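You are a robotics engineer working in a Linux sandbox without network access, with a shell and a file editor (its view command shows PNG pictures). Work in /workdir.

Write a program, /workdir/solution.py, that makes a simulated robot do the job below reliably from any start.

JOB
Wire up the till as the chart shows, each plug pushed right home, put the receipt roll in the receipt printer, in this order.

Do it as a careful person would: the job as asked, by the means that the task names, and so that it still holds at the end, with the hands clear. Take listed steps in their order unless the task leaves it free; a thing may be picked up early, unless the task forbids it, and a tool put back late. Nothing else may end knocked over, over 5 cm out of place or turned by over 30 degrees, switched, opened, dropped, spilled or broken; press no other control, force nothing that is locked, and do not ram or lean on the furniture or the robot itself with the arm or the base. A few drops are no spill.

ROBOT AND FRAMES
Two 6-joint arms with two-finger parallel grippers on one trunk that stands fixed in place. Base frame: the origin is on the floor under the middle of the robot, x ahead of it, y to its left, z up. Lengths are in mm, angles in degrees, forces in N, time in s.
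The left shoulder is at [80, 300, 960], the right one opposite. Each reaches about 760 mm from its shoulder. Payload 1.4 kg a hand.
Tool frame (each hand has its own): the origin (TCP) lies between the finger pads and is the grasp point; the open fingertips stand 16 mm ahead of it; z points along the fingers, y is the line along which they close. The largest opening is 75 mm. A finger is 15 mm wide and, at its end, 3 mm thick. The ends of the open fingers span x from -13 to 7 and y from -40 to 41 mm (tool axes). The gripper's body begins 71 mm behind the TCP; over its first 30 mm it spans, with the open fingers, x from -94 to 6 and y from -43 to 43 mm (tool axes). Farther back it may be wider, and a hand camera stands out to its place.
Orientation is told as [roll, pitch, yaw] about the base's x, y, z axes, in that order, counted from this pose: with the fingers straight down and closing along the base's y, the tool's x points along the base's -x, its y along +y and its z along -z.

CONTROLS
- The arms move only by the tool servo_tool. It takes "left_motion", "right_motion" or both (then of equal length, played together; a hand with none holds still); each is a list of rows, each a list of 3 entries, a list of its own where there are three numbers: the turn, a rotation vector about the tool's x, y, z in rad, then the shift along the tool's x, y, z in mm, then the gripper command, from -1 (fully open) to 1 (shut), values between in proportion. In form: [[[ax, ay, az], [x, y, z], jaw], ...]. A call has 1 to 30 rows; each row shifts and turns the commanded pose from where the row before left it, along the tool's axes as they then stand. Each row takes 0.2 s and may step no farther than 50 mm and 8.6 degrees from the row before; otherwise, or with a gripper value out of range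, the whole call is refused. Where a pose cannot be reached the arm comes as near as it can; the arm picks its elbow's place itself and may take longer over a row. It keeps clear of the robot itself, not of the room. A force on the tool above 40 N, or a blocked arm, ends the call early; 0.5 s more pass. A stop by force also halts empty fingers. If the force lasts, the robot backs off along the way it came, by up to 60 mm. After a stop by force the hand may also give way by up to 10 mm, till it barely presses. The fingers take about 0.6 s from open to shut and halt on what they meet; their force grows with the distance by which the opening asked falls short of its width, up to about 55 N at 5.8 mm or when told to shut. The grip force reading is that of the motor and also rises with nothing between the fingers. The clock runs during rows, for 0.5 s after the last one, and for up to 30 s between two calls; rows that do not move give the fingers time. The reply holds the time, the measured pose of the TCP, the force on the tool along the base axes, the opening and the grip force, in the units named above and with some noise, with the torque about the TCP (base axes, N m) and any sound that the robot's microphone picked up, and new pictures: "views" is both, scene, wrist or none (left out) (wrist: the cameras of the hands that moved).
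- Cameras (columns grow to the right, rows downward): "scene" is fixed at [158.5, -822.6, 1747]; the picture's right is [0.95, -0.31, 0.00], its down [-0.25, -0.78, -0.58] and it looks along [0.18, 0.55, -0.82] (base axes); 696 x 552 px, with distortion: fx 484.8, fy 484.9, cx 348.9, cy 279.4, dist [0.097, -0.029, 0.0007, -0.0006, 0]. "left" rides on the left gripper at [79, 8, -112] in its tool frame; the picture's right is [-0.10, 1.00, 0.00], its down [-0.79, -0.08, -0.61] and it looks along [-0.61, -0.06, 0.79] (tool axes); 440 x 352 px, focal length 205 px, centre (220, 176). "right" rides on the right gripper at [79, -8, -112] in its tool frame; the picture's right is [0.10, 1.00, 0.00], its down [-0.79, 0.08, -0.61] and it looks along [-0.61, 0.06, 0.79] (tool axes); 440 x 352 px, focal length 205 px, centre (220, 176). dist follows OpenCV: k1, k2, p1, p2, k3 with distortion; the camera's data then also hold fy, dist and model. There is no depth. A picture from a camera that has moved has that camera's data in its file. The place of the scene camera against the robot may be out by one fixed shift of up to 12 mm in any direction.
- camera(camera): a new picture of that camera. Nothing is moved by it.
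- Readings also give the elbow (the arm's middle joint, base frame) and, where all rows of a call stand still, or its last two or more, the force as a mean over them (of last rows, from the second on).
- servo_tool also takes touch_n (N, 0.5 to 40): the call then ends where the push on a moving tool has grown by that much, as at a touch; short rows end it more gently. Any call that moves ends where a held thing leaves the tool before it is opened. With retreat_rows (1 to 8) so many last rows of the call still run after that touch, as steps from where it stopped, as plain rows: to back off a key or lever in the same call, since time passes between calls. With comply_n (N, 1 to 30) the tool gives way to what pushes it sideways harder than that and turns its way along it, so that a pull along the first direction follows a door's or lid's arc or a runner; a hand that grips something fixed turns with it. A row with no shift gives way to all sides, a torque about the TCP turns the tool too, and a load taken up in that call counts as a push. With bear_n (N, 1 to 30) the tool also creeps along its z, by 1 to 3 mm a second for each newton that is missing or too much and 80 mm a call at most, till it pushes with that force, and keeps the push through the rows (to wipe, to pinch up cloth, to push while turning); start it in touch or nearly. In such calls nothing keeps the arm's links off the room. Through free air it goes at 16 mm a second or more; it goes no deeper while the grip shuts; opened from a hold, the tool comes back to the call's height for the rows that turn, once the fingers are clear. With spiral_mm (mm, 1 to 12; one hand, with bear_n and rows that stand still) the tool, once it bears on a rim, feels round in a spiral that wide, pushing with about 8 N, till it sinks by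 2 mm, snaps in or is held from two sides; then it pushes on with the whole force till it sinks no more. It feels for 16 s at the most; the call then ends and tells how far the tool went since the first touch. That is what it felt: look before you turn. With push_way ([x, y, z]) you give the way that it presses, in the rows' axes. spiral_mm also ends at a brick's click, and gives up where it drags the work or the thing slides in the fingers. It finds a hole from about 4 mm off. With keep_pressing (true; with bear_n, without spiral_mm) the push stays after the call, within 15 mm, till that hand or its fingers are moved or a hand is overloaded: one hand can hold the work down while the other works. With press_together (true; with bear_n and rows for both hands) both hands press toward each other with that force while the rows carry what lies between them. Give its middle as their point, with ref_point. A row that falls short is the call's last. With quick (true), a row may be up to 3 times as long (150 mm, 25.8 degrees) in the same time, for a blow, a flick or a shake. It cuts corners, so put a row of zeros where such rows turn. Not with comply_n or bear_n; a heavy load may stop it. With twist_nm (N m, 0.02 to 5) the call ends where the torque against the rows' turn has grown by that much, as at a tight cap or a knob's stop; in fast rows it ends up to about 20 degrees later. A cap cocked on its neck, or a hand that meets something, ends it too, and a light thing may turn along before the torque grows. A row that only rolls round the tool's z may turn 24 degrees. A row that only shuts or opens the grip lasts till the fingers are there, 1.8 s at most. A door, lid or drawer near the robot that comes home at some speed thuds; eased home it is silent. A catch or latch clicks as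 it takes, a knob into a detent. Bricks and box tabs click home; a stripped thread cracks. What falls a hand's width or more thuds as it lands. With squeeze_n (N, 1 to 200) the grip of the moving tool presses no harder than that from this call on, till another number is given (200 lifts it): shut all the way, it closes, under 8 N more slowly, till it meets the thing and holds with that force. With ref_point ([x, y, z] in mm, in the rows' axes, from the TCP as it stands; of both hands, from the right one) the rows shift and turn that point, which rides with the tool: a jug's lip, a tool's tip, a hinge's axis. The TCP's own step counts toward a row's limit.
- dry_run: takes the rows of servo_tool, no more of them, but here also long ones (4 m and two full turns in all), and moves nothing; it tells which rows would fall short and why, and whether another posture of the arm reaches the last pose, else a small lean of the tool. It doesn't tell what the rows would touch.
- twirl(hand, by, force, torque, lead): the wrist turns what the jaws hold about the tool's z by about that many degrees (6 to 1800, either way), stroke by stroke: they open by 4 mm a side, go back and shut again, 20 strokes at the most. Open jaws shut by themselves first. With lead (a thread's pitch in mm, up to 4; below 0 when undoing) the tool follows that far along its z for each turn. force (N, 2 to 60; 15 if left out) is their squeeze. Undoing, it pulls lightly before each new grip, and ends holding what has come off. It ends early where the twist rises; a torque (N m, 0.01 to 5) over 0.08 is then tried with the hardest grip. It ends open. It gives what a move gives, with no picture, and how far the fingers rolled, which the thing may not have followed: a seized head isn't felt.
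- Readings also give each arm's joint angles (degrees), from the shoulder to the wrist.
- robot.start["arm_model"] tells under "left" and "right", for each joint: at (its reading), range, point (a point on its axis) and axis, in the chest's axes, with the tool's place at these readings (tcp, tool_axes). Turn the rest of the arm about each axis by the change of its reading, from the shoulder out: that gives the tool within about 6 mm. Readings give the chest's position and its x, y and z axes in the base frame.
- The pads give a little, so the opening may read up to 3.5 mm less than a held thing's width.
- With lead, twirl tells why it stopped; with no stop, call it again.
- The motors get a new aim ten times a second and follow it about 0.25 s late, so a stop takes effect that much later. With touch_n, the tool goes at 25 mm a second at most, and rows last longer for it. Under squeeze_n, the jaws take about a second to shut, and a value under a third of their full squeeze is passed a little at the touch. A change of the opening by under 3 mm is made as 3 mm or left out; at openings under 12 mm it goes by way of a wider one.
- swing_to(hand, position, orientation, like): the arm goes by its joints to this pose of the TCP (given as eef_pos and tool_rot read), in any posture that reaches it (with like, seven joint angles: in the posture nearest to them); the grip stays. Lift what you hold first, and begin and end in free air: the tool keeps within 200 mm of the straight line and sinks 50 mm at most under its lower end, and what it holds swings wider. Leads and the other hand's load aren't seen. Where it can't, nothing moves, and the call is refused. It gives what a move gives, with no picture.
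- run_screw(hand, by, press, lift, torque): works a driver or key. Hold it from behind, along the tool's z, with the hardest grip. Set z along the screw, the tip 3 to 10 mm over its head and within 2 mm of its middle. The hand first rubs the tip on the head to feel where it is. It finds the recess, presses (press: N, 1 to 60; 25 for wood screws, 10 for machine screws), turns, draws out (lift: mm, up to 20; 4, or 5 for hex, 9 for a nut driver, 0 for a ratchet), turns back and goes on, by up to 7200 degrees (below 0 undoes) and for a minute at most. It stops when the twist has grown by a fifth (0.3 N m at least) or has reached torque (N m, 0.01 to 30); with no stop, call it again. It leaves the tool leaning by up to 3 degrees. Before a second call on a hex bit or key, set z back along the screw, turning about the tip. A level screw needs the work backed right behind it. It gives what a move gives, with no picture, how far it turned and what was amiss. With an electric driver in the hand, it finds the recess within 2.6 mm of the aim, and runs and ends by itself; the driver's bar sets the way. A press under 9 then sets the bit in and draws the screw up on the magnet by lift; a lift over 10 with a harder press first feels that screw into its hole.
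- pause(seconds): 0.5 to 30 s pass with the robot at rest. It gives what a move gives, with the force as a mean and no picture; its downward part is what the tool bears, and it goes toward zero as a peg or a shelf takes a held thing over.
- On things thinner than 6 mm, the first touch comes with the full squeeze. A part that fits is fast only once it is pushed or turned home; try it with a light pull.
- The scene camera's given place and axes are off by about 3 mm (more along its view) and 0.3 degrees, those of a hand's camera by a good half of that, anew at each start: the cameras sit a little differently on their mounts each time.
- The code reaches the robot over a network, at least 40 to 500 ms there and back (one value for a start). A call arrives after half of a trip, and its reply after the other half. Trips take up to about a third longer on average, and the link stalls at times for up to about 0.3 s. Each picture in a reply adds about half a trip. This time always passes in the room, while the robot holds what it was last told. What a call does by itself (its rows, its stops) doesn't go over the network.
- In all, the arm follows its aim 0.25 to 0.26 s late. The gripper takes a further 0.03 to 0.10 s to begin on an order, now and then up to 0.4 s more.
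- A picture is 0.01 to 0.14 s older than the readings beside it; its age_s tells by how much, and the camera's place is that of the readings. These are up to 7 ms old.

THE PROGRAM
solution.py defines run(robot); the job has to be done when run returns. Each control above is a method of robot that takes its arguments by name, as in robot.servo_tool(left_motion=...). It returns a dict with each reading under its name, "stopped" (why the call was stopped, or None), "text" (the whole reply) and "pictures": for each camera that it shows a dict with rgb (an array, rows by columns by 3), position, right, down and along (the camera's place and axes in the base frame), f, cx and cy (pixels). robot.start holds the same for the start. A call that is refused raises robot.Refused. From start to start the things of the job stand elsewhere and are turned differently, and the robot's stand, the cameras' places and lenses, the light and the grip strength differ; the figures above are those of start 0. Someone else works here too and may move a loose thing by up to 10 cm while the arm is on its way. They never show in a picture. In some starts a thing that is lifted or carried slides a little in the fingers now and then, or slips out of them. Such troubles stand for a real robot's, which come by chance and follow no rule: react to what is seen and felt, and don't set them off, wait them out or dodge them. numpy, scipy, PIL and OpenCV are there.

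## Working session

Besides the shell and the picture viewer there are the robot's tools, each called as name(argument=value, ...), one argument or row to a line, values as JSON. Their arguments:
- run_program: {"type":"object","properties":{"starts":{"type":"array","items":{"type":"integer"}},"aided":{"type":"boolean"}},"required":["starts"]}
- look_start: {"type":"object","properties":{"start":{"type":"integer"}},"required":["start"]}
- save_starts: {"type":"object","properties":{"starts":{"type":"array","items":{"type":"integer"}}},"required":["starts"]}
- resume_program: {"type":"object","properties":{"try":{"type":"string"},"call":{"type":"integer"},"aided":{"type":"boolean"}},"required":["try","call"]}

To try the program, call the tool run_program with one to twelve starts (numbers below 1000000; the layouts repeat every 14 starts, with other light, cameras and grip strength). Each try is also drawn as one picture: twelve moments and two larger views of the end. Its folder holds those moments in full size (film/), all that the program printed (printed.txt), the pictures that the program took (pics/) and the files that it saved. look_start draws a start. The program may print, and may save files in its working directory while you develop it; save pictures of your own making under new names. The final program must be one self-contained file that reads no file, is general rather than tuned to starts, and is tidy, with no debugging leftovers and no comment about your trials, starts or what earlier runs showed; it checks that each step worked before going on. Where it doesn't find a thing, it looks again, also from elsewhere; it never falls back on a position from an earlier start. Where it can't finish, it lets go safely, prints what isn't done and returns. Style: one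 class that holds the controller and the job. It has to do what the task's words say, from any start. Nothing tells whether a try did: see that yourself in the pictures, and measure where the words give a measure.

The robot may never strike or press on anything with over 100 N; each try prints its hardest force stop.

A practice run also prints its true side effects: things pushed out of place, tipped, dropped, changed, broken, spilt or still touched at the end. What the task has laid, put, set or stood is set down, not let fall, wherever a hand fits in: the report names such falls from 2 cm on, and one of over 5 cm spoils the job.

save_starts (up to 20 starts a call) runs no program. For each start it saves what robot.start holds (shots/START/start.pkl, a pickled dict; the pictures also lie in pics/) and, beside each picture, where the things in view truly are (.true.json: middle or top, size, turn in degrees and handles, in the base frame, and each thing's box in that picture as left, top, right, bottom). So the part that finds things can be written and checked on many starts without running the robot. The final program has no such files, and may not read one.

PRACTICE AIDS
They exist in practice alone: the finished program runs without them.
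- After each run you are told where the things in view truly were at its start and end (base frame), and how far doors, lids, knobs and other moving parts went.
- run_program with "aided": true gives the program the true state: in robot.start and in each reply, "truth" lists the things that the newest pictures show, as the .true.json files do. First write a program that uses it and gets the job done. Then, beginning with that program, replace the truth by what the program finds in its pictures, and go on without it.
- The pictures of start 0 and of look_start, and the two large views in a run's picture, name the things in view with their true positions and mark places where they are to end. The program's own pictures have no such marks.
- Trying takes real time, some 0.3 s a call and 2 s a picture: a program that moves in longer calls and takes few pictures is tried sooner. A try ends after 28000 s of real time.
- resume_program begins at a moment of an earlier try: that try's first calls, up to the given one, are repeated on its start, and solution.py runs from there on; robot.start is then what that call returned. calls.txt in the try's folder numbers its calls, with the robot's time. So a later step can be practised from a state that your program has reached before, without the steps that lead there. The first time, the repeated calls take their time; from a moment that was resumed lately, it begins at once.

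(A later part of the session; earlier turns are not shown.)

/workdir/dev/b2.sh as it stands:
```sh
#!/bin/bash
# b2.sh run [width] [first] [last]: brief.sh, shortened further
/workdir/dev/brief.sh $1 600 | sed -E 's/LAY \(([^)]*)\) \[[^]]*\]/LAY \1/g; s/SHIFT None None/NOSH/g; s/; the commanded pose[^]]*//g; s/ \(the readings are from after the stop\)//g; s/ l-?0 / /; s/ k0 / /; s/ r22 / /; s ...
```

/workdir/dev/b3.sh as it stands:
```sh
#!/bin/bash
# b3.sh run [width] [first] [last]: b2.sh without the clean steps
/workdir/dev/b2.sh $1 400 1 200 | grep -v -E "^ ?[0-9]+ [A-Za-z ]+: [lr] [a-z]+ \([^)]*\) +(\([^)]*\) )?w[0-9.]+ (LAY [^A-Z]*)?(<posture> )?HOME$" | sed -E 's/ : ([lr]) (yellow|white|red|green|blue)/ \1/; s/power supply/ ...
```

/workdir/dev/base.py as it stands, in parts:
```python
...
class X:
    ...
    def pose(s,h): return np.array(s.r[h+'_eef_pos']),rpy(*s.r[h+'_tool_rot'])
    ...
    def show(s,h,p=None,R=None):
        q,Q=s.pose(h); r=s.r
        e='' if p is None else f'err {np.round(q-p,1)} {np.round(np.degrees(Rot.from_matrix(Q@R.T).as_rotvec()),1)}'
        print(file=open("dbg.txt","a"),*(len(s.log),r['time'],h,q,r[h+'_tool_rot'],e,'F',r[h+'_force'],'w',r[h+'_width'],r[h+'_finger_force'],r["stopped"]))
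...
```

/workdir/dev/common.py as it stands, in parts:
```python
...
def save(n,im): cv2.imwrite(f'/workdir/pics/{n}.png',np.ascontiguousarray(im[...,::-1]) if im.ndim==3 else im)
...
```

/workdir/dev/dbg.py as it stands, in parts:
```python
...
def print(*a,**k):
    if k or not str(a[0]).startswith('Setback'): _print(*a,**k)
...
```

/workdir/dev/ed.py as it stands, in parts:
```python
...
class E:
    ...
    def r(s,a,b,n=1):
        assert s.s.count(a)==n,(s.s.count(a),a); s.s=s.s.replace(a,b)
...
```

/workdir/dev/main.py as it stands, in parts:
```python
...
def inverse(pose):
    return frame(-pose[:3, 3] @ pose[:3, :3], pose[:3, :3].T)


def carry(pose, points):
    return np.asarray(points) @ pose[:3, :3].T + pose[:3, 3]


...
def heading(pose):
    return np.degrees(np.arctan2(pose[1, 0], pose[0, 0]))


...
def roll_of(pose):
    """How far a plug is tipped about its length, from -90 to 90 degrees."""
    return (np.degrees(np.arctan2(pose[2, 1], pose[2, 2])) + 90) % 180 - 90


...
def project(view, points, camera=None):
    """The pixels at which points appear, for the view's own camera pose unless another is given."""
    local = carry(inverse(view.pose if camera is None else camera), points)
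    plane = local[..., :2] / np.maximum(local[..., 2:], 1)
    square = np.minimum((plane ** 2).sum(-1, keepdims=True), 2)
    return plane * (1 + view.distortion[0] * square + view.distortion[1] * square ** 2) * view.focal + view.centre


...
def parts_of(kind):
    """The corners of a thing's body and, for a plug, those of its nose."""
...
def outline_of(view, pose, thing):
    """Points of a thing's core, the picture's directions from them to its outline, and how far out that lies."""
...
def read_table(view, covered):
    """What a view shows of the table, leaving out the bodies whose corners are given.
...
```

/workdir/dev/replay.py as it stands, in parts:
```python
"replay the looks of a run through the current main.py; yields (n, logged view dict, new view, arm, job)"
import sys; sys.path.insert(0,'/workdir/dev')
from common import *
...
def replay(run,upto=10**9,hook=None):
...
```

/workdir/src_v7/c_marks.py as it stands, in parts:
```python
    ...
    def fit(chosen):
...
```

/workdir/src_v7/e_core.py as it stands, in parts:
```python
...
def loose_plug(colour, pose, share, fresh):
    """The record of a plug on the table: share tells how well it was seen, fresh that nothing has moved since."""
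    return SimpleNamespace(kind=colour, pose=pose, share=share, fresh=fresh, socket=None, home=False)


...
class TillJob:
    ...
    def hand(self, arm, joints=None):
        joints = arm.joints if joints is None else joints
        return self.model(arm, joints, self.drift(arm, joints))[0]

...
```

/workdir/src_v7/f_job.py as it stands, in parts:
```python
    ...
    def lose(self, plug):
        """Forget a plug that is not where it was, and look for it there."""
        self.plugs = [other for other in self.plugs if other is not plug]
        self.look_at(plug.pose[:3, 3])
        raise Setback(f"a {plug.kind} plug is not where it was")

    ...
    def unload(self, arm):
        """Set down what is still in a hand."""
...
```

```bash
cd /workdir/dev && cat > fp1.py <<'EOF'
import sys; sys.path.insert(0,'/workdir/dev')
from replay import *
import main
run=sys.argv[1]; ns=[int(a) for a in sys.argv[2].split(',')]; ims=[]
for d,v,b,j in replay(run,max(ns)):
    if d['n'] in ns:
        covered=[carry(p.pose, parts_of(p.kind)[0]*[1.5,1,1]) for p in j.plugs if p.socket]
        sh,pa,found=read_table(v,covered)
        for c,f in found:
            if c!='white': continue
            print(d['n'],f.pose[:3,3].round(),round(heading(f.pose)),round(roll_of(f.pose)),f.share)
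            pts,outs,rad=outline_of(v,f.pose,c); P=carry(f.pose,pts); dep=carry(inverse(v.pose),P)[:,2]
            px=project(v,P)+outs*(rad*v.focal[0]/dep)[:,None]; c0=px.mean(0).astype(int); R=30; Z=7
            im=cv2.resize(cv2.copyMakeBorder(v.image,R,R,R,R,0)[c0[1]:c0[1]+2*R,c0[0]:c0[0]+2*R],None,fx=Z,fy=Z,interpolation=cv2.INTER_CUBIC).clip(0,255).astype(np.uint8).copy()
            for p in px: cv2.circle(im,tuple(((p-c0+R+.5)*Z).astype(int)),2,(255,0,0),-1)
            ims.append(im)
from PIL import Image
Image.fromarray(np.hstack(ims)).save('/workdir/pics/show.png')
EOF
OMP_NUM_THREADS=1 python fp1.py 040_start229 111,117,121
```

```text
111 [-130.  243.    6.] 7 0 0.7419354838709677
111 [-186.  234.    6.] 7 0 0.55
121 [-17. 367.   6.] -4 0 0.5151515151515151
```

View /workdir/pics/show.png

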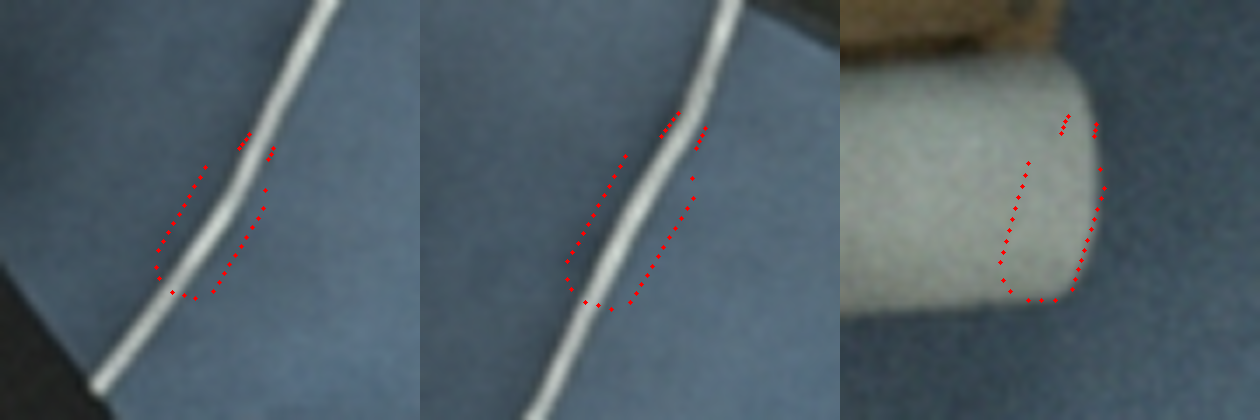

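```bash
cd /workdir && cat > /tmp/e3.py <<'EOF'
import sys; sys.path.insert(0,'/workdir/dev')
from ed import E
with E('src/f_job.py') as e:
    e.r('''        loose = [loose_plug(colour, fit.pose, fit.share, fresh=True) for colour, fit in found]
''','''        loose = [loose_plug(colour, fit.pose, fit.share, fresh=True) for colour, fit in found]
        loose = [plug for plug in loose if not self.is_cord(plug)]
''')
    e.r('''    def search(self, found, near=None):''','''    def is_cord(self, plug):
        """Whether a seeming plug points straight at its lead's fast end, as only a piece of the cord can."""
        anchor = self.anchor(plug)
        way = np.zeros(2) if anchor is None else anchor[:2] - plug.pose[:2, 3]
        return way @ plug.pose[:2, 0] > 0.85 * np.linalg.norm(way)

    def search(self, found, near=None):''')
    e.r('''    def lose(self, plug):
        """Forget a plug that is not where it was, and look for it there."""
        self.plugs = [other for other in self.plugs if other is not plug]
''','''    def lose(self, arm, plug):
        """Forget a plug that is not where it was, and look for it there."""
        self.plugs = [other for other in self.plugs if other is not plug]
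        self.unload(arm)
''')
    e.r("self.lose(plug)","self.lose(arm, plug)",2)
    e.r('''        hand, (x, y), side = self.hand(arm), place[:2, 3], np.sign(heading(place))
''','''        hand, y, side = self.hand(arm), place[1, 3], np.sign(heading(place))
''')
    e.r('''            if height < width < 1.3 * height:
''','''            x = place[0, 3] + (50 + pitch - side * yaw) / 3  # a stiff cord carries its far end outward
            if height < width < 1.3 * height:
''')
    e.r("(-135, -150, -110, -166, -185)","(-135, -150, -110, -162, -185)")
    e.r('''        """Set down what is still in a hand."""''','''        """Set down what is still in a hand, and take the hand off the table."""''')
EOF
python /tmp/e3.py && ./build.sh none.py && grep -n "wrap('lose\|lose" dev/dbg.py | head -3; grep -A14 "blocked" runs/040_start225/dbg.txt | cut -c1-200 | head -30
```

```text
 180 !! ['stopped in row 9 (right hand): the arm was blocked (hand on something outside); the commanded pose is now the measured one']
 180   press 25 [9.4 -0.7 1.1]
 181 !! ['stopped in row 9 (right hand): the arm was blocked (hand on something outside); the commanded pose is now the measured one']
 181   press 28 [9.3 -0.8 1.1]
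 182 !! ['stopped in row 13 (right hand): the arm was blocked (hand on something outside); the commanded pose is now the measured one']
 182   press 29 [11.0 -1.0 2.2]
 183 !! ['stopped in row 9 (right hand): the arm was blocked (hand on something outside); the commanded pose is now the measured one']
 183   press 30 [9.8 -0.6 1.7]
 184 !! ['stopped in row 9 (right hand): the arm was blocked (hand on something outside); the commanded pose is now the measured one']
 184   press 31 [9.4 -1.1 1.4]
 186 STUCK MISSED till DRAWER
 186 !! reseat
 188   look r marks 7 [-72.9 -101.4 188.6 -0.0 -25.8 -0.3] corr [-0.5 0.1 -1.2]
 188   out till DRAWER 5.14 1.00
 190   look r marks 6 [-68.7 -125.8 185.9 -0.7 -25.6 25.2] corr [-0.6 0.6 -0.5]
 190   out till DRAWER 5.33 1.00
 192   look r marks 7 [-68.5 -76.7 186.2 0.0 -25.5 -25.3] corr [-0.7 0.5 -0.5]
 192   out till DRAWER 5.42 0.98
 192 WORK till DRAWER : r red (-21 -100 103 / 0) (t43 l0 k0 r22 s-3 u0)
 194   look r marks 7 [-69.7 -98.8 179.6 -0.6 -43.9 0.6] corr [-0.1 1.1 -0.5]
 198   look r marks 6 [-26.7 -102.2 130.9 -0.2 -43.5 0.2] corr [0.6 -1.8 -0.2]
 203   picked w 15.10 prior [7.8 0.0 -5.6 0.0 -3.9 -0.1]
 203   aligned [6.3 0.3 -0.1]
```

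```bash
cd /workdir && grep -l "roll slipped" runs/*/dbg.txt; echo; grep -c "slipped out" runs/0[2-4]*/dbg.txt | grep -v ":0" | tr '\n' ' '; echo; awk '$1>=353' runs/040_start231/dbg.txt | cut -c1-220 | head -16
```

```text
runs/021_start153/dbg.txt
runs/039_start214/dbg.txt
runs/040_start231/dbg.txt

runs/021_start153/dbg.txt:1 runs/026_start23/dbg.txt:1 runs/027_start185/dbg.txt:1 runs/027_start189/dbg.txt:1 runs/029_start23/dbg.txt:1 runs/029_start51/dbg.txt:6 runs/029_start9/dbg.txt:1 runs/032_start9/dbg.txt:1 runs/034_start23/dbg.txt:1 runs/039_start214/dbg.txt:1 runs/040_start231/dbg.txt:1 
 353   look r marks 4 [-73.9 -414.5 125.3 -0.0 -25.0 0.2] corr [0.6 0.6 -0.2]
 353   out scanner 0.36 0.93
 353 WORK roll (-46 324 31 / 0)
 356   look l marks 0 [-85.3 323.8 111.8 -0.1 -22.0 0.6] corr [-0.1 -0.0 -0.1]
 360   look l marks 1 [-47.5 324.9 81.3 -0.3 -22.1 0.7] corr [-0.0 -0.3 0.2]
 363   picked w 56.80
 364 !! ['stopped in row 7 (left hand): the held thing left the tool; the commanded pose is now the measured one']
 364 SETBACK roll : the roll slipped out of the fingers [33.2, 49.7]
 367   look l marks 2 [-205.4 125.8 164.1 0.3 -0.0 19.9] corr [0.2 0.1 -0.0]
 367   table roll (-48 326 30 / -1)
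 367 WORK roll (-48 326 30 / -1)
 369   look l marks 0 [-88.9 327.8 109.9 0.0 -21.4 -0.4] corr [-0.1 0.1 -0.1]
 372   look l marks 1 [-48.7 326.1 83.3 -0.1 -22.2 -0.7] corr [-0.4 -1.3 -0.0]
 375   picked w 56.80
 377   look l marks 1 [46.2 130.5 126.7 0.1 -34.2 0.2] corr [0.1 0.2 0.2] held 0.71 [7.8 -0.4 -11.7 0.1 -25.3 -0.1]
 379   look l marks 1 [47.0 131.0 122.7 0.0 -34.4 0.2] corr [0.0 0.6 -0.2] held 0.72 [7.9 -0.4 -11.7 0.1 -25.3 -0.1]
```

```bash
cd /workdir && for r in 021_start153 039_start214 027_start185 027_start189; do echo == $r; grep -B2 -A4 "slipped out" runs/$r/dbg.txt | cut -c1-170; done; grep -B6 -A3 "" runs/040_start231/printed.txt | head; sed -n 364,366p runs/040_start231/calls.txt | cut -c1-200
```

```text
== 021_start153
 373   picked w 56.90
 374 !! ['stopped in row 8 (left hand): the held thing left the tool; the commanded pose is now the measured one']
 374 SETBACK roll : the roll slipped out of the fingers [14.9, 49.8]
 377   look l marks 0 [-209.0 126.6 163.3 0.3 0.0 19.7] corr [0.1 -0.1 0.1]
 377   table roll (-46 320 29 / -2)
 377 WORK roll (-46 320 29 / -2)
 379   look l marks 0 [-90.9 321.4 112.9 0.3 -21.3 -2.1] corr [-0.0 0.0 -0.1]
== 039_start214
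 323   picked w 56.80
 324 !! ['stopped in row 7 (left hand): the held thing left the tool; the commanded pose is now the measured one']
 324 SETBACK roll : the roll slipped out of the fingers [26.1, 49.8]
 327   look l marks 1 [-207.7 124.0 162.0 0.6 0.5 20.1] corr [0.1 -0.1 0.2]
 327   table roll (-45 324 29 / -1)
 327 WORK roll (-45 324 29 / -1)
 329   look l marks 0 [-89.4 326.4 106.5 0.2 -21.2 -1.0] corr [0.0 -0.1 -0.1]
== 027_start185
 148 LAY (-166 1 6 / -75) [421, 0, -40, 0]
 149 !! ['heard: thud', 'stopped in row 30 (left hand): the held thing left the tool; the commanded pose is now the measured one']
 149 SETBACK power supply : the white slipped out of the fingers [0.0, 2.1]
 151   look l marks 3 [-182.1 0.6 165.5 0.0 0.0 0.3] corr [0.1 -0.5 0.6]
 151   table w(-43 71 6 / 24)1.0 g(-169 -197 5 / 86)1.0 b(-164 -109 5 / 90)0.9 b(-145 -456 6 / -86)0.9? r(-44 -199 6 / 90)0.9 w(-140 -209 7 / -76)0.9 r(-56 -546 7 / -91)0
 151 WORK power supply : l white (-140 -209 7 / -76) (t43 l0 k12 r22 s-3 u0)
 153   look l marks 4 [-148.5 -178.8 80.9 -0.2 -41.8 -63.6] corr [3.1 3.4 -2.8]
== 027_start189
 277 LAY (-135 -666 6 / -75) [421, 0, -40, 0]
 278 !! ['heard: thud', 'stopped in row 9 (right hand): the held thing left the tool; the commanded pose is now the measured one']
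 278 SETBACK scanner : the blue slipped out of the fingers [50.1, 0.0]
 280   look r marks 0 [-170.6 -606.1 166.1 0.4 -20.1 -56.3] corr [-0.0 -0.2 0.1]
 280   table b(-186 -122 5 / 99)0.9? roll (-47 322 31 / -0)
 282   look r marks 3 [-202.5 -123.3 164.1 -0.3 0.2 0.4] corr [0.4 -0.3 0.2]
 282   table b(-225 -93 6 / 114)1.0 roll (-47 322 31 / -0)
The till is wired up and the roll is in the printer.
364 1015.5 s servo_tool
365 1017.9 s servo_tool
366 1022.0 s servo_tool
```

run_program(
  starts=[237,238,239,240,241,243,244,245,246,249,250,257],
)

```text
start 237: the program ran to its end; ended at 1062 s after 389 calls; force stops 0; side effects: none; picture: runs/041_start237/film.png
truly, at the start (base frame, mm): white lead middle [317.0, 158.0, 743.0]; white plug middle [302.0, -15.0, 746.0], turned 175.0 degrees; white plug middle [332.0, 331.0, 746.0], turned -5.0 degrees; yellow lead middle [469.0, -22.0, 743.0]; yellow plug middle [468.0, -197.0, 747.0], turned 180.0 degrees; yellow plug middle [470.0, 154.0, 747.0], turned 0.0 degrees; red lead middle [463.0, -409.0, 743.0]; red plug middle [432.0, -237.0, 747.0], turned 10.0 degrees; red plug middle [494.0, -582.0, 747.0], turned -170.0 degrees; green lead middle [329.0, -297.0, 743.0]; green plug middle [313.0, -124.0, 745.0], turned 5.0 degrees; green plug middle [344.0, -469.0, 745.0], turned -175.0 degrees; blue lead middle [368.0, -380.0, 743.0]; blue plug middle [368.0, -207.0, 745.0], turned 0.0 degrees; blue plug middle [368.0, -553.0, 745.0], turned 180.0 degrees; receipt roll middle [450.0, 275.0, 769.0], turned 0.0 degrees
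truly, at the end (base frame, mm): white lead middle [412.0, 68.0, 796.0]; white plug middle [479.0, 185.0, 770.0], turned -89.0 degrees; yellow lead middle [398.0, -5.0, 794.0]; yellow plug middle [480.0, 80.0, 780.0], turned -90.0 degrees; red lead middle [389.0, -172.0, 791.0]; red plug middle [480.0, -210.0, 780.0], turned -90.0 degrees; green lead middle [398.0, -266.0, 787.0]; green plug middle [478.0, -200.0, 843.0], turned -90.0 degrees; green plug middle [479.0, -355.0, 780.0], turned -90.0 degrees; blue lead middle [413.0, -348.0, 789.0]; blue plug middle [479.0, -250.0, 843.0], turned -90.0 degrees; blue plug middle [479.0, -465.0, 780.0], turned -90.0 degrees; receipt roll middle [552.0, 81.0, 804.0], turned 0.0 degrees; receipt printer top [550.0, 80.0, 780.0], turned -90.0 degrees
The till is wired up and the roll is in the printer.

start 238: the program ran to its end; ended at 1370 s after 445 calls; force stops 0; side effects: none; picture: runs/041_start238/film.png
truly, at the start (base frame, mm): white lead middle [470.0, 142.0, 744.0]; white plug middle [459.0, -31.0, 746.0], turned 177.0 degrees; white plug middle [472.0, 316.0, 747.0], turned 1.0 degrees; yellow lead middle [490.0, 69.0, 745.0]; yellow plug middle [512.0, -102.0, 747.0], turned -178.0 degrees; yellow plug middle [442.0, 237.0, 748.0], turned 21.0 degrees; red lead middle [463.0, -346.0, 743.0]; red plug middle [449.0, -171.0, 747.0], turned 4.0 degrees; red plug middle [476.0, -521.0, 747.0], turned -176.0 degrees; green lead middle [369.0, -476.0, 743.0]; green plug middle [369.0, -302.0, 745.0], turned 0.0 degrees; green plug middle [369.0, -649.0, 745.0], turned 180.0 degrees; blue lead middle [521.0, -382.0, 743.0]; blue plug middle [521.0, -208.0, 745.0], turned 0.0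 degrees; blue plug middle [521.0, -555.0, 745.0], turned 180.0 degrees; receipt roll middle [500.0, 225.0, 769.0], turned 0.0 degrees
truly, at the end (base frame, mm): white lead middle [462.0, 18.0, 798.0]; white plug middle [529.0, -100.0, 844.0], turned -90.0 degrees; white plug middle [529.0, 135.0, 770.0], turned -90.0 degrees; yellow lead middle [447.0, -54.0, 796.0]; yellow plug middle [530.0, 30.0, 780.0], turned -90.0 degrees; yellow plug middle [531.0, -150.0, 843.0], turned -90.0 degrees; red lead middle [437.0, -225.0, 791.0]; red plug middle [530.0, -200.0, 843.0], turned -90.0 degrees; red plug middle [531.0, -260.0, 780.0], turned -90.0 degrees; green lead middle [449.0, -314.0, 786.0]; green plug middle [528.0, -250.0, 843.0], turned -90.0 degrees; blue lead middle [464.0, -397.0, 788.0]; blue plug middle [529.0, -300.0, 843.0], turned -90.0 degrees; blue plug middle [529.0, -515.0, 780.0], turned -90.0 degrees; receipt roll middle [602.0, 32.0, 804.0], turned -3.0 degrees; receipt printer top [600.0, 30.0, 780.0], turned -90.0 degrees
The till is wired up and the roll is in the printer.

start 239: the program ran to its end; ended at 953 s after 357 calls; force stops 0; side effects: none; picture: runs/041_start239/film.png
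truly, at the start (base frame, mm): white lead middle [345.0, 136.0, 743.0]; white plug middle [312.0, -35.0, 746.0], turned 169.0 degrees; white plug middle [377.0, 306.0, 746.0], turned -11.0 degrees; yellow lead middle [419.0, 135.0, 744.0]; yellow plug middle [408.0, -43.0, 747.0], turned 173.0 degrees; yellow plug middle [450.0, 305.0, 747.0], turned -7.0 degrees; red lead middle [416.0, -395.0, 743.0]; red plug middle [417.0, -226.0, 747.0], turned -11.0 degrees; red plug middle [426.0, -567.0, 747.0], turned 177.0 degrees; green lead middle [305.0, -370.0, 743.0]; green plug middle [303.0, -197.0, 745.0], turned 1.0 degrees; green plug middle [307.0, -544.0, 745.0], turned -179.0 degrees; blue lead middle [450.0, -496.0, 745.0]; blue plug middle [438.0, -330.0, 746.0], turned -8.0 degrees; blue plug middle [454.0, -661.0, 745.0], turned 167.0 degrees; receipt roll middle [450.0, 225.0, 769.0], turned 0.0 degrees
truly, at the end (base frame, mm): white lead middle [412.0, 18.0, 796.0]; white plug middle [479.0, -100.0, 842.0], turned -90.0 degrees; white plug middle [479.0, 135.0, 770.0], turned -90.0 degrees; yellow lead middle [396.0, -54.0, 796.0]; yellow plug middle [480.0, 30.0, 780.0], turned -90.0 degrees; yellow plug middle [481.0, -150.0, 843.0], turned -90.0 degrees; red lead middle [387.0, -221.0, 792.0]; red plug middle [481.0, -200.0, 843.0], turned -90.0 degrees; red plug middle [481.0, -260.0, 780.0], turned -90.0 degrees; green lead middle [399.0, -314.0, 786.0]; green plug middle [479.0, -250.0, 843.0], turned -90.0 degrees; green plug middle [479.0, -405.0, 780.0], turned -90.0 degrees; blue lead middle [413.0, -398.0, 788.0]; blue plug middle [479.0, -300.0, 843.0], turned -90.0 degrees; blue plug middle [478.0, -515.0, 780.0], turned -90.0 degrees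; receipt roll middle [549.0, 29.0, 804.0], turned 0.0 degrees
The till is wired up and the roll is in the printer.

start 240: the program ran to its end; ended at 1701 s after 630 calls; force stops 0; side effects: none; picture: runs/041_start240/film.png
truly, at the start (base frame, mm): white lead middle [327.0, 206.0, 743.0]; white plug middle [347.0, 33.0, 746.0], turned -173.0 degrees; white plug middle [307.0, 378.0, 746.0], turned 7.0 degrees; yellow lead middle [419.0, 111.0, 743.0]; yellow plug middle [445.0, -62.0, 747.0], turned -171.0 degrees; yellow plug middle [393.0, 285.0, 747.0], turned 8.0 degrees; red lead middle [469.0, -342.0, 743.0]; red plug middle [459.0, -167.0, 747.0], turned 3.0 degrees; red plug middle [479.0, -517.0, 747.0], turned -177.0 degrees; green lead middle [313.0, -277.0, 743.0]; green plug middle [310.0, -103.0, 745.0], turned 1.0 degrees; green plug middle [316.0, -450.0, 745.0], turned -179.0 degrees; blue lead middle [415.0, -340.0, 743.0]; blue plug middle [393.0, -168.0, 745.0], turned 7.0 degrees; blue plug middle [437.0, -512.0, 745.0], turned -173.0 degrees; receipt roll middle [450.0, 325.0, 769.0], turned 0.0 degrees
truly, at the end (base frame, mm): white lead middle [415.0, 121.0, 794.0]; white plug middle [476.0, -1.0, 841.0], turned -89.0 degrees; white plug middle [478.0, 234.0, 770.0], turned -88.0 degrees; yellow lead middle [445.0, 41.0, 819.0]; yellow plug middle [479.0, -49.0, 843.0], turned -93.0 degrees; yellow plug middle [480.0, 130.0, 780.0], turned -91.0 degrees; red lead middle [388.0, -122.0, 793.0]; red plug middle [481.0, -160.0, 780.0], turned -90.0 degrees; red plug middle [481.0, -100.0, 843.0], turned -90.0 degrees; green lead middle [396.0, -220.0, 790.0]; green plug middle [478.0, -150.0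, 843.0], turned -90.0 degrees; green plug middle [479.0, -305.0, 780.0], turned -90.0 degrees; blue lead middle [412.0, -299.0, 789.0]; blue plug middle [478.0, -200.0, 843.0], turned -90.0 degrees; blue plug middle [479.0, -415.0, 780.0], turned -90.0 degrees; receipt roll middle [551.0, 131.0, 804.0], turned 0.0 degrees
The till is wired up and the roll is in the printer.

start 241: the program ran to its end; ended at 977 s after 364 calls; force stops 0; side effects: none; picture: runs/041_start241/film.png
truly, at the start (base frame, mm): white lead middle [395.0, 59.0, 743.0]; white plug middle [404.0, -112.0, 746.0], turned 177.0 degrees; white plug middle [395.0, 229.0, 747.0], turned -9.0 degrees; yellow lead middle [382.0, 196.0, 743.0]; yellow plug middle [390.0, 20.0, 748.0], turned -179.0 degrees; yellow plug middle [357.0, 371.0, 747.0], turned 10.0 degrees; red lead middle [443.0, -370.0, 743.0]; red plug middle [447.0, -195.0, 747.0], turned -1.0 degrees; red plug middle [439.0, -546.0, 747.0], turned 179.0 degrees; green lead middle [310.0, -366.0, 743.0]; green plug middle [325.0, -194.0, 745.0], turned -5.0 degrees; green plug middle [294.0, -539.0, 745.0], turned 175.0 degrees; blue lead middle [350.0, -282.0, 743.0]; blue plug middle [320.0, -110.0, 745.0], turned 5.0 degrees; blue plug middle [350.0, -455.0, 745.0], turned -175.0 degrees; receipt roll middle [450.0, 325.0, 769.0], turned 0.0 degrees
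truly, at the end (base frame, mm): white lead middle [413.0, 114.0, 803.0]; white plug middle [479.0, 0.0, 843.0], turned 90.0 degrees; white plug middle [479.0, 235.0, 770.0], turned 90.0 degrees; yellow lead middle [397.0, 45.0, 792.0]; yellow plug middle [480.0, -50.0, 843.0], turned -90.0 degrees; yellow plug middle [481.0, 130.0, 780.0], turned -90.0 degrees; red lead middle [389.0, -118.0, 793.0]; red plug middle [480.0, -160.0, 780.0], turned -90.0 degrees; red plug middle [481.0, -100.0, 843.0], turned -90.0 degrees; green lead middle [398.0, -216.0, 787.0]; green plug middle [478.0, -150.0, 843.0], turned -90.0 degrees; green plug middle [479.0, -305.0, 780.0], turned -90.0 degrees; blue lead middle [406.0, -304.0, 793.0]; blue plug middle [479.0, -200.0, 843.0], turned -90.0 degrees; blue plug middle [479.0, -415.0, 780.0], turned -90.0 degrees; receipt roll middle [551.0, 129.0, 804.0], turned 0.0 degrees
The till is wired up and the roll is in the printer.

start 243: the program ran to its end; ended at 950 s after 330 calls; force stops 0; side effects: none; picture: runs/041_start243/film.png
truly, at the start (base frame, mm): white lead middle [315.0, 7.0, 743.0]; white plug middle [318.0, -167.0, 746.0], turned -179.0 degrees; white plug middle [311.0, 181.0, 746.0], turned 1.0 degrees; yellow lead middle [408.0, 86.0, 743.0]; yellow plug middle [438.0, -87.0, 747.0], turned -170.0 degrees; yellow plug middle [379.0, 259.0, 747.0], turned 10.0 degrees; red lead middle [429.0, -407.0, 744.0]; red plug middle [400.0, -234.0, 747.0], turned 9.0 degrees; red plug middle [454.0, -580.0, 747.0], turned -174.0 degrees; green lead middle [309.0, -409.0, 743.0]; green plug middle [296.0, -236.0, 745.0], turned 4.0 degrees; green plug middle [322.0, -582.0, 745.0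], turned -176.0 degrees; blue lead middle [433.0, -424.0, 743.0]; blue plug middle [464.0, -253.0, 745.0], turned -10.0 degrees; blue plug middle [401.0, -594.0, 745.0], turned 169.0 degrees; receipt roll middle [450.0, 225.0, 769.0], turned 0.0 degrees
truly, at the end (base frame, mm): white lead middle [412.0, 17.0, 797.0]; white plug middle [479.0, -100.0, 843.0], turned -90.0 degrees; white plug middle [478.0, 134.0, 770.0], turned -87.0 degrees; yellow lead middle [397.0, -54.0, 795.0]; yellow plug middle [480.0, 30.0, 780.0], turned -90.0 degrees; yellow plug middle [481.0, -150.0, 843.0], turned -90.0 degrees; red lead middle [387.0, -221.0, 791.0]; red plug middle [481.0, -200.0, 843.0], turned -90.0 degrees; red plug middle [481.0, -260.0, 780.0], turned -90.0 degrees; green lead middle [398.0, -316.0, 787.0]; green plug middle [478.0, -250.0, 843.0], turned -90.0 degrees; green plug middle [478.0, -405.0, 780.0], turned -90.0 degrees; blue lead middle [413.0, -398.0, 789.0]; blue plug middle [479.0, -300.0, 843.0], turned -90.0 degrees; blue plug middle [479.0, -515.0, 780.0], turned -90.0 degrees; receipt roll middle [551.0, 30.0, 804.0], turned 0.0 degrees
The till is wired up and the roll is in the printer.

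start 244: the program ran to its end; ended at 1021 s after 359 calls; force stops 0; side effects: none; picture: runs/041_start244/film.png
truly, at the start (base frame, mm): white lead middle [414.0, 64.0, 743.0]; white plug middle [434.0, -109.0, 746.0], turned -173.0 degrees; white plug middle [394.0, 236.0, 746.0], turned 7.0 degrees; yellow lead middle [457.0, -13.0, 743.0]; yellow plug middle [456.0, -188.0, 747.0], turned 180.0 degrees; yellow plug middle [459.0, 163.0, 747.0], turned -1.0 degrees; red lead middle [425.0, -375.0, 743.0]; red plug middle [406.0, -202.0, 747.0], turned 5.0 degrees; red plug middle [444.0, -548.0, 747.0], turned -175.0 degrees; green lead middle [350.0, -300.0, 743.0]; green plug middle [353.0, -127.0, 745.0], turned -1.0 degrees; green plug middle [347.0, -474.0, 745.0], turned 179.0 degrees; blue lead middle [416.0, -447.0, 744.0]; blue plug middle [447.0, -276.0, 746.0], turned -12.0 degrees; blue plug middle [403.0, -620.0, 745.0], turned 180.0 degrees; receipt roll middle [450.0, 275.0, 769.0], turned 0.0 degrees
truly, at the end (base frame, mm): white lead middle [412.0, 69.0, 798.0]; white plug middle [479.0, -50.0, 843.0], turned -90.0 degrees; white plug middle [479.0, 185.0, 770.0], turned -90.0 degrees; yellow lead middle [397.0, -5.0, 793.0]; yellow plug middle [480.0, -100.0, 843.0], turned -90.0 degrees; yellow plug middle [480.0, 80.0, 780.0], turned -89.0 degrees; red lead middle [388.0, -176.0, 793.0]; red plug middle [481.0, -210.0, 780.0], turned -90.0 degrees; red plug middle [481.0, -150.0, 843.0], turned -90.0 degrees; green lead middle [399.0, -264.0, 787.0]; green plug middle [478.0, -200.0, 843.0], turned -90.0 degrees; green plug middle [479.0, -355.0, 780.0], turned -90.0 degrees; blue lead middle [414.0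, -348.0, 788.0]; blue plug middle [478.0, -250.0, 843.0], turned -90.0 degrees; blue plug middle [478.0, -465.0, 780.0], turned -90.0 degrees; receipt roll middle [551.0, 78.0, 804.0], turned 0.0 degrees
The till is wired up and the roll is in the printer.

start 245: the program ran to its end; ended at 950 s after 350 calls; force stops 0; side effects: none; picture: runs/041_start245/film.png
truly, at the start (base frame, mm): white lead middle [333.0, 107.0, 743.0]; white plug middle [322.0, -65.0, 746.0], turned -180.0 degrees; white plug middle [382.0, 268.0, 746.0], turned -26.0 degrees; yellow lead middle [372.0, 9.0, 743.0]; yellow plug middle [368.0, -165.0, 747.0], turned -180.0 degrees; yellow plug middle [397.0, 180.0, 747.0], turned -15.0 degrees; red lead middle [444.0, -424.0, 743.0]; red plug middle [428.0, -249.0, 747.0], turned 6.0 degrees; red plug middle [462.0, -598.0, 747.0], turned -174.0 degrees; green lead middle [303.0, -464.0, 743.0]; green plug middle [288.0, -291.0, 745.0], turned 5.0 degrees; green plug middle [318.0, -637.0, 745.0], turned -175.0 degrees; blue lead middle [330.0, -391.0, 743.0]; blue plug middle [301.0, -220.0, 745.0], turned 10.0 degrees; blue plug middle [358.0, -562.0, 745.0], turned -170.0 degrees; receipt roll middle [450.0, 225.0, 769.0], turned 0.0 degrees
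truly, at the end (base frame, mm): white lead middle [413.0, 18.0, 798.0]; white plug middle [479.0, -100.0, 843.0], turned -90.0 degrees; white plug middle [479.0, 135.0, 770.0], turned -90.0 degrees; yellow lead middle [398.0, -55.0, 791.0]; yellow plug middle [481.0, -150.0, 843.0], turned -90.0 degrees; yellow plug middle [481.0, 30.0, 780.0], turned -90.0 degrees; red lead middle [388.0, -223.0, 790.0]; red plug middle [481.0, -200.0, 843.0], turned -90.0 degrees; red plug middle [481.0, -260.0, 780.0], turned -90.0 degrees; green lead middle [399.0, -313.0, 785.0]; green plug middle [478.0, -250.0, 843.0], turned -90.0 degrees; green plug middle [478.0, -405.0, 780.0], turned -90.0 degrees; blue lead middle [414.0, -398.0, 789.0]; blue plug middle [479.0, -515.0, 780.0], turned -90.0 degrees; blue plug middle [479.0, -300.0, 843.0], turned -90.0 degrees; receipt roll middle [548.0, 30.0, 804.0], turned 0.0 degrees
The till is wired up and the roll is in the printer.

start 246: the program ran to its end; ended at 949 s after 347 calls; force stops 0; side effects: none; picture: runs/041_start246/film.png
truly, at the start (base frame, mm): white lead middle [306.0, 188.0, 743.0]; white plug middle [312.0, 15.0, 746.0], turned -178.0 degrees; yellow lead middle [376.0, 136.0, 743.0]; yellow plug middle [365.0, -39.0, 747.0], turned 176.0 degrees; yellow plug middle [388.0, 311.0, 747.0], turned -4.0 degrees; red lead middle [458.0, -291.0, 743.0]; red plug middle [450.0, -116.0, 747.0], turned 3.0 degrees; red plug middle [467.0, -466.0, 747.0], turned -177.0 degrees; green lead middle [309.0, -271.0, 743.0]; green plug middle [299.0, -97.0, 745.0], turned 3.0 degrees; green plug middle [319.0, -444.0, 745.0], turned -177.0 degrees; blue lead middle [372.0, -287.0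, 743.0]; blue plug middle [360.0, -114.0, 745.0], turned 4.0 degrees; blue plug middle [383.0, -460.0, 745.0], turned -176.0 degrees; receipt roll middle [450.0, 325.0, 769.0], turned 0.0 degrees; wiring chart middle [838.0, 271.0, 873.0], turned -88.0 degrees
truly, at the end (base frame, mm): white lead middle [413.0, 118.0, 794.0]; white plug middle [479.0, 0.0, 842.0], turned -90.0 degrees; white plug middle [479.0, 235.0, 770.0], turned -90.0 degrees; yellow lead middle [397.0, 44.0, 793.0]; yellow plug middle [481.0, -50.0, 843.0], turned -90.0 degrees; yellow plug middle [481.0, 130.0, 780.0], turned -90.0 degrees; red lead middle [387.0, -120.0, 793.0]; red plug middle [481.0, -100.0, 843.0], turned -90.0 degrees; red plug middle [481.0, -160.0, 780.0], turned -90.0 degrees; green lead middle [397.0, -217.0, 787.0]; green plug middle [478.0, -150.0, 843.0], turned -90.0 degrees; green plug middle [478.0, -305.0, 780.0], turned -90.0 degrees; blue lead middle [413.0, -298.0, 788.0]; blue plug middle [478.0, -200.0, 843.0], turned -90.0 degrees; blue plug middle [479.0, -415.0, 780.0], turned -90.0 degrees; receipt roll middle [549.0, 130.0, 804.0], turned 0.0 degrees
The till is wired up and the roll is in the printer.

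start 249: the program ran to its end; ended at 869 s after 319 calls; force stops 0; side effects: none; picture: runs/041_start249/film.png
truly, at the start (base frame, mm): white lead middle [312.0, 176.0, 743.0]; white plug middle [298.0, 2.0, 746.0], turned 175.0 degrees; white plug middle [326.0, 349.0, 746.0], turned -5.0 degrees; yellow lead middle [388.0, 175.0, 743.0]; yellow plug middle [407.0, 0.0, 747.0], turned -174.0 degrees; yellow plug middle [369.0, 349.0, 747.0], turned 6.0 degrees; red lead middle [438.0, -216.0, 743.0]; red plug middle [454.0, -41.0, 747.0], turned -5.0 degrees; red plug middle [422.0, -391.0, 747.0], turned 175.0 degrees; green lead middle [300.0, -246.0, 743.0]; green plug middle [307.0, -73.0, 745.0], turned -2.0 degrees; green plug middle [293.0, -420.0, 745.0], turned 178.0 degrees; blue lead middle [485.0, -363.0, 743.0]; blue plug middle [451.0, -194.0, 745.0], turned 11.0 degrees; blue plug middle [516.0, -535.0, 745.0], turned -169.0 degrees; receipt roll middle [450.0, 375.0, 769.0], turned 0.0 degrees
truly, at the end (base frame, mm): white lead middle [413.0, 168.0, 796.0]; white plug middle [479.0, 50.0, 843.0], turned -90.0 degrees; white plug middle [479.0, 285.0, 770.0], turned -90.0 degrees; yellow lead middle [397.0, 96.0, 795.0]; yellow plug middle [481.0, 180.0, 780.0], turned -90.0 degrees; red lead middle [388.0, -73.0, 790.0]; red plug middle [481.0, -50.0, 843.0], turned -90.0 degrees; red plug middle [480.0, -110.0, 780.0], turned -90.0 degrees; green lead middle [397.0, -168.0, 789.0]; green plug middle [478.0, -100.0, 844.0], turned -90.0 degrees; green plug middle [478.0, -255.0, 780.0], turned -90.0 degrees; blue lead middle [408.0, -255.0, 801.0]; blue plug middle [478.0, -365.0, 780.0], turned -90.0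 degrees; receipt roll middle [551.0, 181.0, 804.0], turned 0.0 degrees; receipt printer top [550.0, 180.0, 780.0], turned -90.0 degrees
The till is wired up and the roll is in the printer.

start 250: the program ran to its end; ended at 905 s after 336 calls; force stops 0; side effects: none; picture: runs/041_start250/film.png
truly, at the start (base frame, mm): white lead middle [329.0, 200.0, 743.0]; white plug middle [340.0, 26.0, 746.0], turned -176.0 degrees; white plug middle [318.0, 373.0, 746.0], turned 4.0 degrees; yellow lead middle [440.0, 90.0, 743.0]; yellow plug middle [465.0, -84.0, 747.0], turned -172.0 degrees; yellow plug middle [416.0, 264.0, 747.0], turned 8.0 degrees; red lead middle [378.0, -210.0, 744.0]; red plug middle [402.0, -35.0, 747.0], turned -6.0 degrees; red plug middle [356.0, -385.0, 747.0], turned 176.0 degrees; green lead middle [432.0, -371.0, 744.0]; green plug middle [467.0, -200.0, 745.0], turned -2.0 degrees; green plug middle [375.0, -535.0, 745.0], turned 164.0 degrees; blue lead middle [406.0, -269.0, 743.0]; blue plug middle [365.0, -108.0, 745.0], turned 2.0 degrees; blue plug middle [448.0, -428.0, 745.0], turned -178.0 degrees; receipt roll middle [450.0, 375.0, 769.0], turned 0.0 degrees
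truly, at the end (base frame, mm): white lead middle [413.0, 168.0, 795.0]; white plug middle [479.0, 50.0, 842.0], turned -90.0 degrees; white plug middle [479.0, 285.0, 770.0], turned -90.0 degrees; yellow lead middle [397.0, 96.0, 795.0]; yellow plug middle [481.0, 0.0, 843.0], turned -90.0 degrees; yellow plug middle [481.0, 180.0, 780.0], turned -90.0 degrees; red lead middle [387.0, -71.0, 791.0]; red plug middle [481.0, -50.0, 843.0], turned -90.0 degrees; red plug middle [481.0, -110.0, 780.0], turned -90.0 degrees; green lead middle [397.0, -168.0, 788.0]; green plug middle [478.0, -100.0, 843.0], turned -90.0 degrees; green plug middle [478.0, -255.0, 780.0], turned -90.0 degrees; blue lead middle [413.0, -248.0, 789.0]; blue plug middle [478.0, -150.0, 843.0], turned -90.0 degrees; blue plug middle [479.0, -365.0, 780.0], turned -90.0 degrees; receipt roll middle [552.0, 180.0, 804.0], turned 0.0 degrees
The till is wired up and the roll is in the printer.

start 257: the program ran to its end; ended at 1020 s after 375 calls; force stops 0; side effects: none; picture: runs/041_start257/film.png
truly, at the start (base frame, mm): white lead middle [315.0, 7.0, 743.0]; white plug middle [318.0, -167.0, 746.0], turned -179.0 degrees; white plug middle [311.0, 181.0, 746.0], turned 1.0 degrees; yellow lead middle [408.0, 86.0, 743.0]; yellow plug middle [438.0, -87.0, 747.0], turned -170.0 degrees; yellow plug middle [379.0, 259.0, 747.0], turned 10.0 degrees; red lead middle [429.0, -407.0, 744.0]; red plug middle [400.0, -234.0, 747.0], turned 9.0 degrees; red plug middle [454.0, -580.0, 747.0], turned -174.0 degrees; green lead middle [309.0, -409.0, 743.0]; green plug middle [296.0, -236.0, 745.0], turned 4.0 degrees; green plug middle [322.0, -582.0, 745.0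], turned -176.0 degrees; blue lead middle [433.0, -424.0, 743.0]; blue plug middle [464.0, -253.0, 745.0], turned -10.0 degrees; blue plug middle [401.0, -594.0, 745.0], turned 169.0 degrees; receipt roll middle [450.0, 225.0, 769.0], turned 0.0 degrees
truly, at the end (base frame, mm): white lead middle [412.0, 17.0, 796.0]; white plug middle [479.0, -100.0, 843.0], turned -90.0 degrees; white plug middle [479.0, 134.0, 770.0], turned -88.0 degrees; yellow lead middle [397.0, -55.0, 795.0]; yellow plug middle [480.0, 30.0, 780.0], turned -90.0 degrees; yellow plug middle [481.0, -150.0, 843.0], turned -90.0 degrees; red lead middle [387.0, -222.0, 792.0]; red plug middle [480.0, -200.0, 843.0], turned -90.0 degrees; red plug middle [481.0, -260.0, 780.0], turned -90.0 degrees; green lead middle [398.0, -315.0, 786.0]; green plug middle [479.0, -250.0, 843.0], turned -90.0 degrees; green plug middle [478.0, -405.0, 780.0], turned -90.0 degrees; blue lead middle [414.0, -398.0, 787.0]; blue plug middle [478.0, -300.0, 843.0], turned -90.0 degrees; blue plug middle [479.0, -515.0, 780.0], turned -90.0 degrees; receipt roll middle [554.0, 34.0, 804.0], turned -1.0 degrees
The till is wired up and the roll is in the printer.
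```

```bash
cd /workdir && dev/b3.sh 041_start240 200 1 30; echo; grep -E " out |heard" runs/041_start240/dbg.txt | cut -c1-60 | awk '{printf "%s | ", $0}' | sed 's/  */ /g' | cut -c1-2500; echo; dev/b3.sh 041_start238 150 1 20
```

```text
 102 POWER r (-76 -24/-54) (t43 k12 r12 s-3) w12.0 M M HOME SH(-136 -198/93)
 168 drawer r (-36 -168/93) (t20 l-18 s0) w16.6
 317 SCANNER r (-142 -664/-71)  w15.7 HOME OUT out 2.15 0.60 OUT !! reseat out 7.74 0.53 out 4.12 0.60
 370 POWER r (-16 -0 103/0)  w11.8 M <pop'> <blocked> <blocked> <thud'> 411 STUCK M !! reseat OUT
 417 POWER r (-19 -0 103/0)  SB is not where it was
 423 POWER r (-106 94/109) (t43 k-12 r12 s-3) SB is not where it was
 428 POWER l (-40 -9/3) (t48.5 k12 r12 s-7) w11.9 HOME out 7.51 0.75 out 2.58 0.50 out 3.54 0.47 !! reseat out 7.70 0.78 out 2.82 0.62 out 2.92 0.57
 486 POWER l (-19 -0 103/0) (t35 s-10) w11.9 <blocked> M <pop'> M <blocked> <blocked> 547 STUCK M !! reseat
 549 POWER l (-16 -0 103/0) (t43 s-10) w12.1 <blocked> 569 STUCK M !! reseat
 609 roll (-47 322 32/-0) w56.9 629 BAY ok 0.91
 630 END 1701.20 real 1381 cpu 100 {'POWER': 5}

 45 !! ['heard: snap'] | 68 !! ['heard: snap'] | 98 !! ['heard: snap'] | 164 !! ['heard: snap'] | 209 !! ['heard: snap'] | 232 !! ['heard: snap'] | 260 !! ['heard: snap'] | 285 !! ['heard: snap'] | 313 !! ['heard: snap'] | 336 !! ['heard: snap'] | 341 out power supply 0.07 0.87 | 343 out receipt printer -0.11 1.00 | 345 out till POWER inf 0.39 | 347 out till POWER 2.15 0.60 | 349 out till POWER inf 0.35 | 351 out till PRINTER 0.14 0.97 | 354 out till DRAWER -0.19 1.00 | 356 out till CARDS -0.07 1.00 | 358 out cash drawer 0.26 1.00 | 360 out till SCANNER -0.04 1.00 | 362 out card reader -0.01 1.00 | 364 out scanner 1.32 0.95 | 366 out till POWER 7.74 0.53 | 368 out till POWER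 4.12 0.60 | 370 out till POWER 0.22 0.50 | 388 !! ['heard: pop'] | 410 !! ['heard: thud'] | 413 out till POWER inf 0.07 | 415 out till POWER inf 0.07 | 417 out till POWER inf 0.10 | 453 !! ['heard: snap'] | 457 out power supply -0.15 0.89 | 459 out receipt printer -0.13 1.00 | 461 out till POWER 7.51 0.75 | 463 out till POWER 2.58 0.50 | 465 out till POWER 3.54 0.47 | 467 out till PRINTER 1.14 1.00 | 470 out till DRAWER -0.28 1.00 | 472 out till CARDS -0.16 1.00 | 474 out cash drawer -0.15 1.00 | 476 out till SCANNER -0.26 1.00 | 478 out card reader -0.00 1.00 | 480 out scanner 0.28 0.85 | 482 out till POWER 7.70 0.78 | 484 out till POWER 2.82 0.62 | 486 out till POWER 2.92 0.57 | 507 !! ['heard: pop'] | 549 out till POWER -0.33 0.72 | 571 out till POWER -0.08 0.72 | 585 !! ['heard: snap'] | 590 out power supply 0.33 1.00 | 592 out receipt printer -0.14 1.00 | 594 out till POWER 0.51 0.62 | 596 out till PRINTER 0.77 1.00 | 599 out till DRAWER -0.21 1.00 | 601 out till CARDS 0.11 1.00 | 603 out cash drawer 0.09 1.00 | 605 out till SCANNER 0.05 1.00 | 607 out card reader -0.10 1.00 | 609 out scanner 1.58 0.90 | 

 SH(-70 0/-90)
 23 printer l (-33 0/-90) (t35 l18 s0) w15.2
 235 CARDS r (-136 -556/-71)  w15.9 HOME SH(-70 -457/-83)
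 258 scanner r (-19 -457/-83) (t20 l34 k20 r12 s0) SB missed NOSH 278 RAKE (-9 -456/-79) SH(-70 -457/-84)
 285 scanner r (-19 -457/-84) (t0 l34 r12 s0) SB missed NOSH 298 RAKE (-8 -456/-83) SH(-70 -457/-84)
 306 scanner r (-18 -457/-84) (t20 l34 r12 s0) SB missed NOSH 318 RAKE (-8 -457/-81) SH(-70 -457/-84)
 326 scanner r (-20 -457/-84) (t20 l26 r12 s0) w16.3
 425 roll (-45 323 30/-1) w56.8 444 BAY ok 0.62
 445 END 1370.20 real 962 cpu 123 {'scanner': 6}
```

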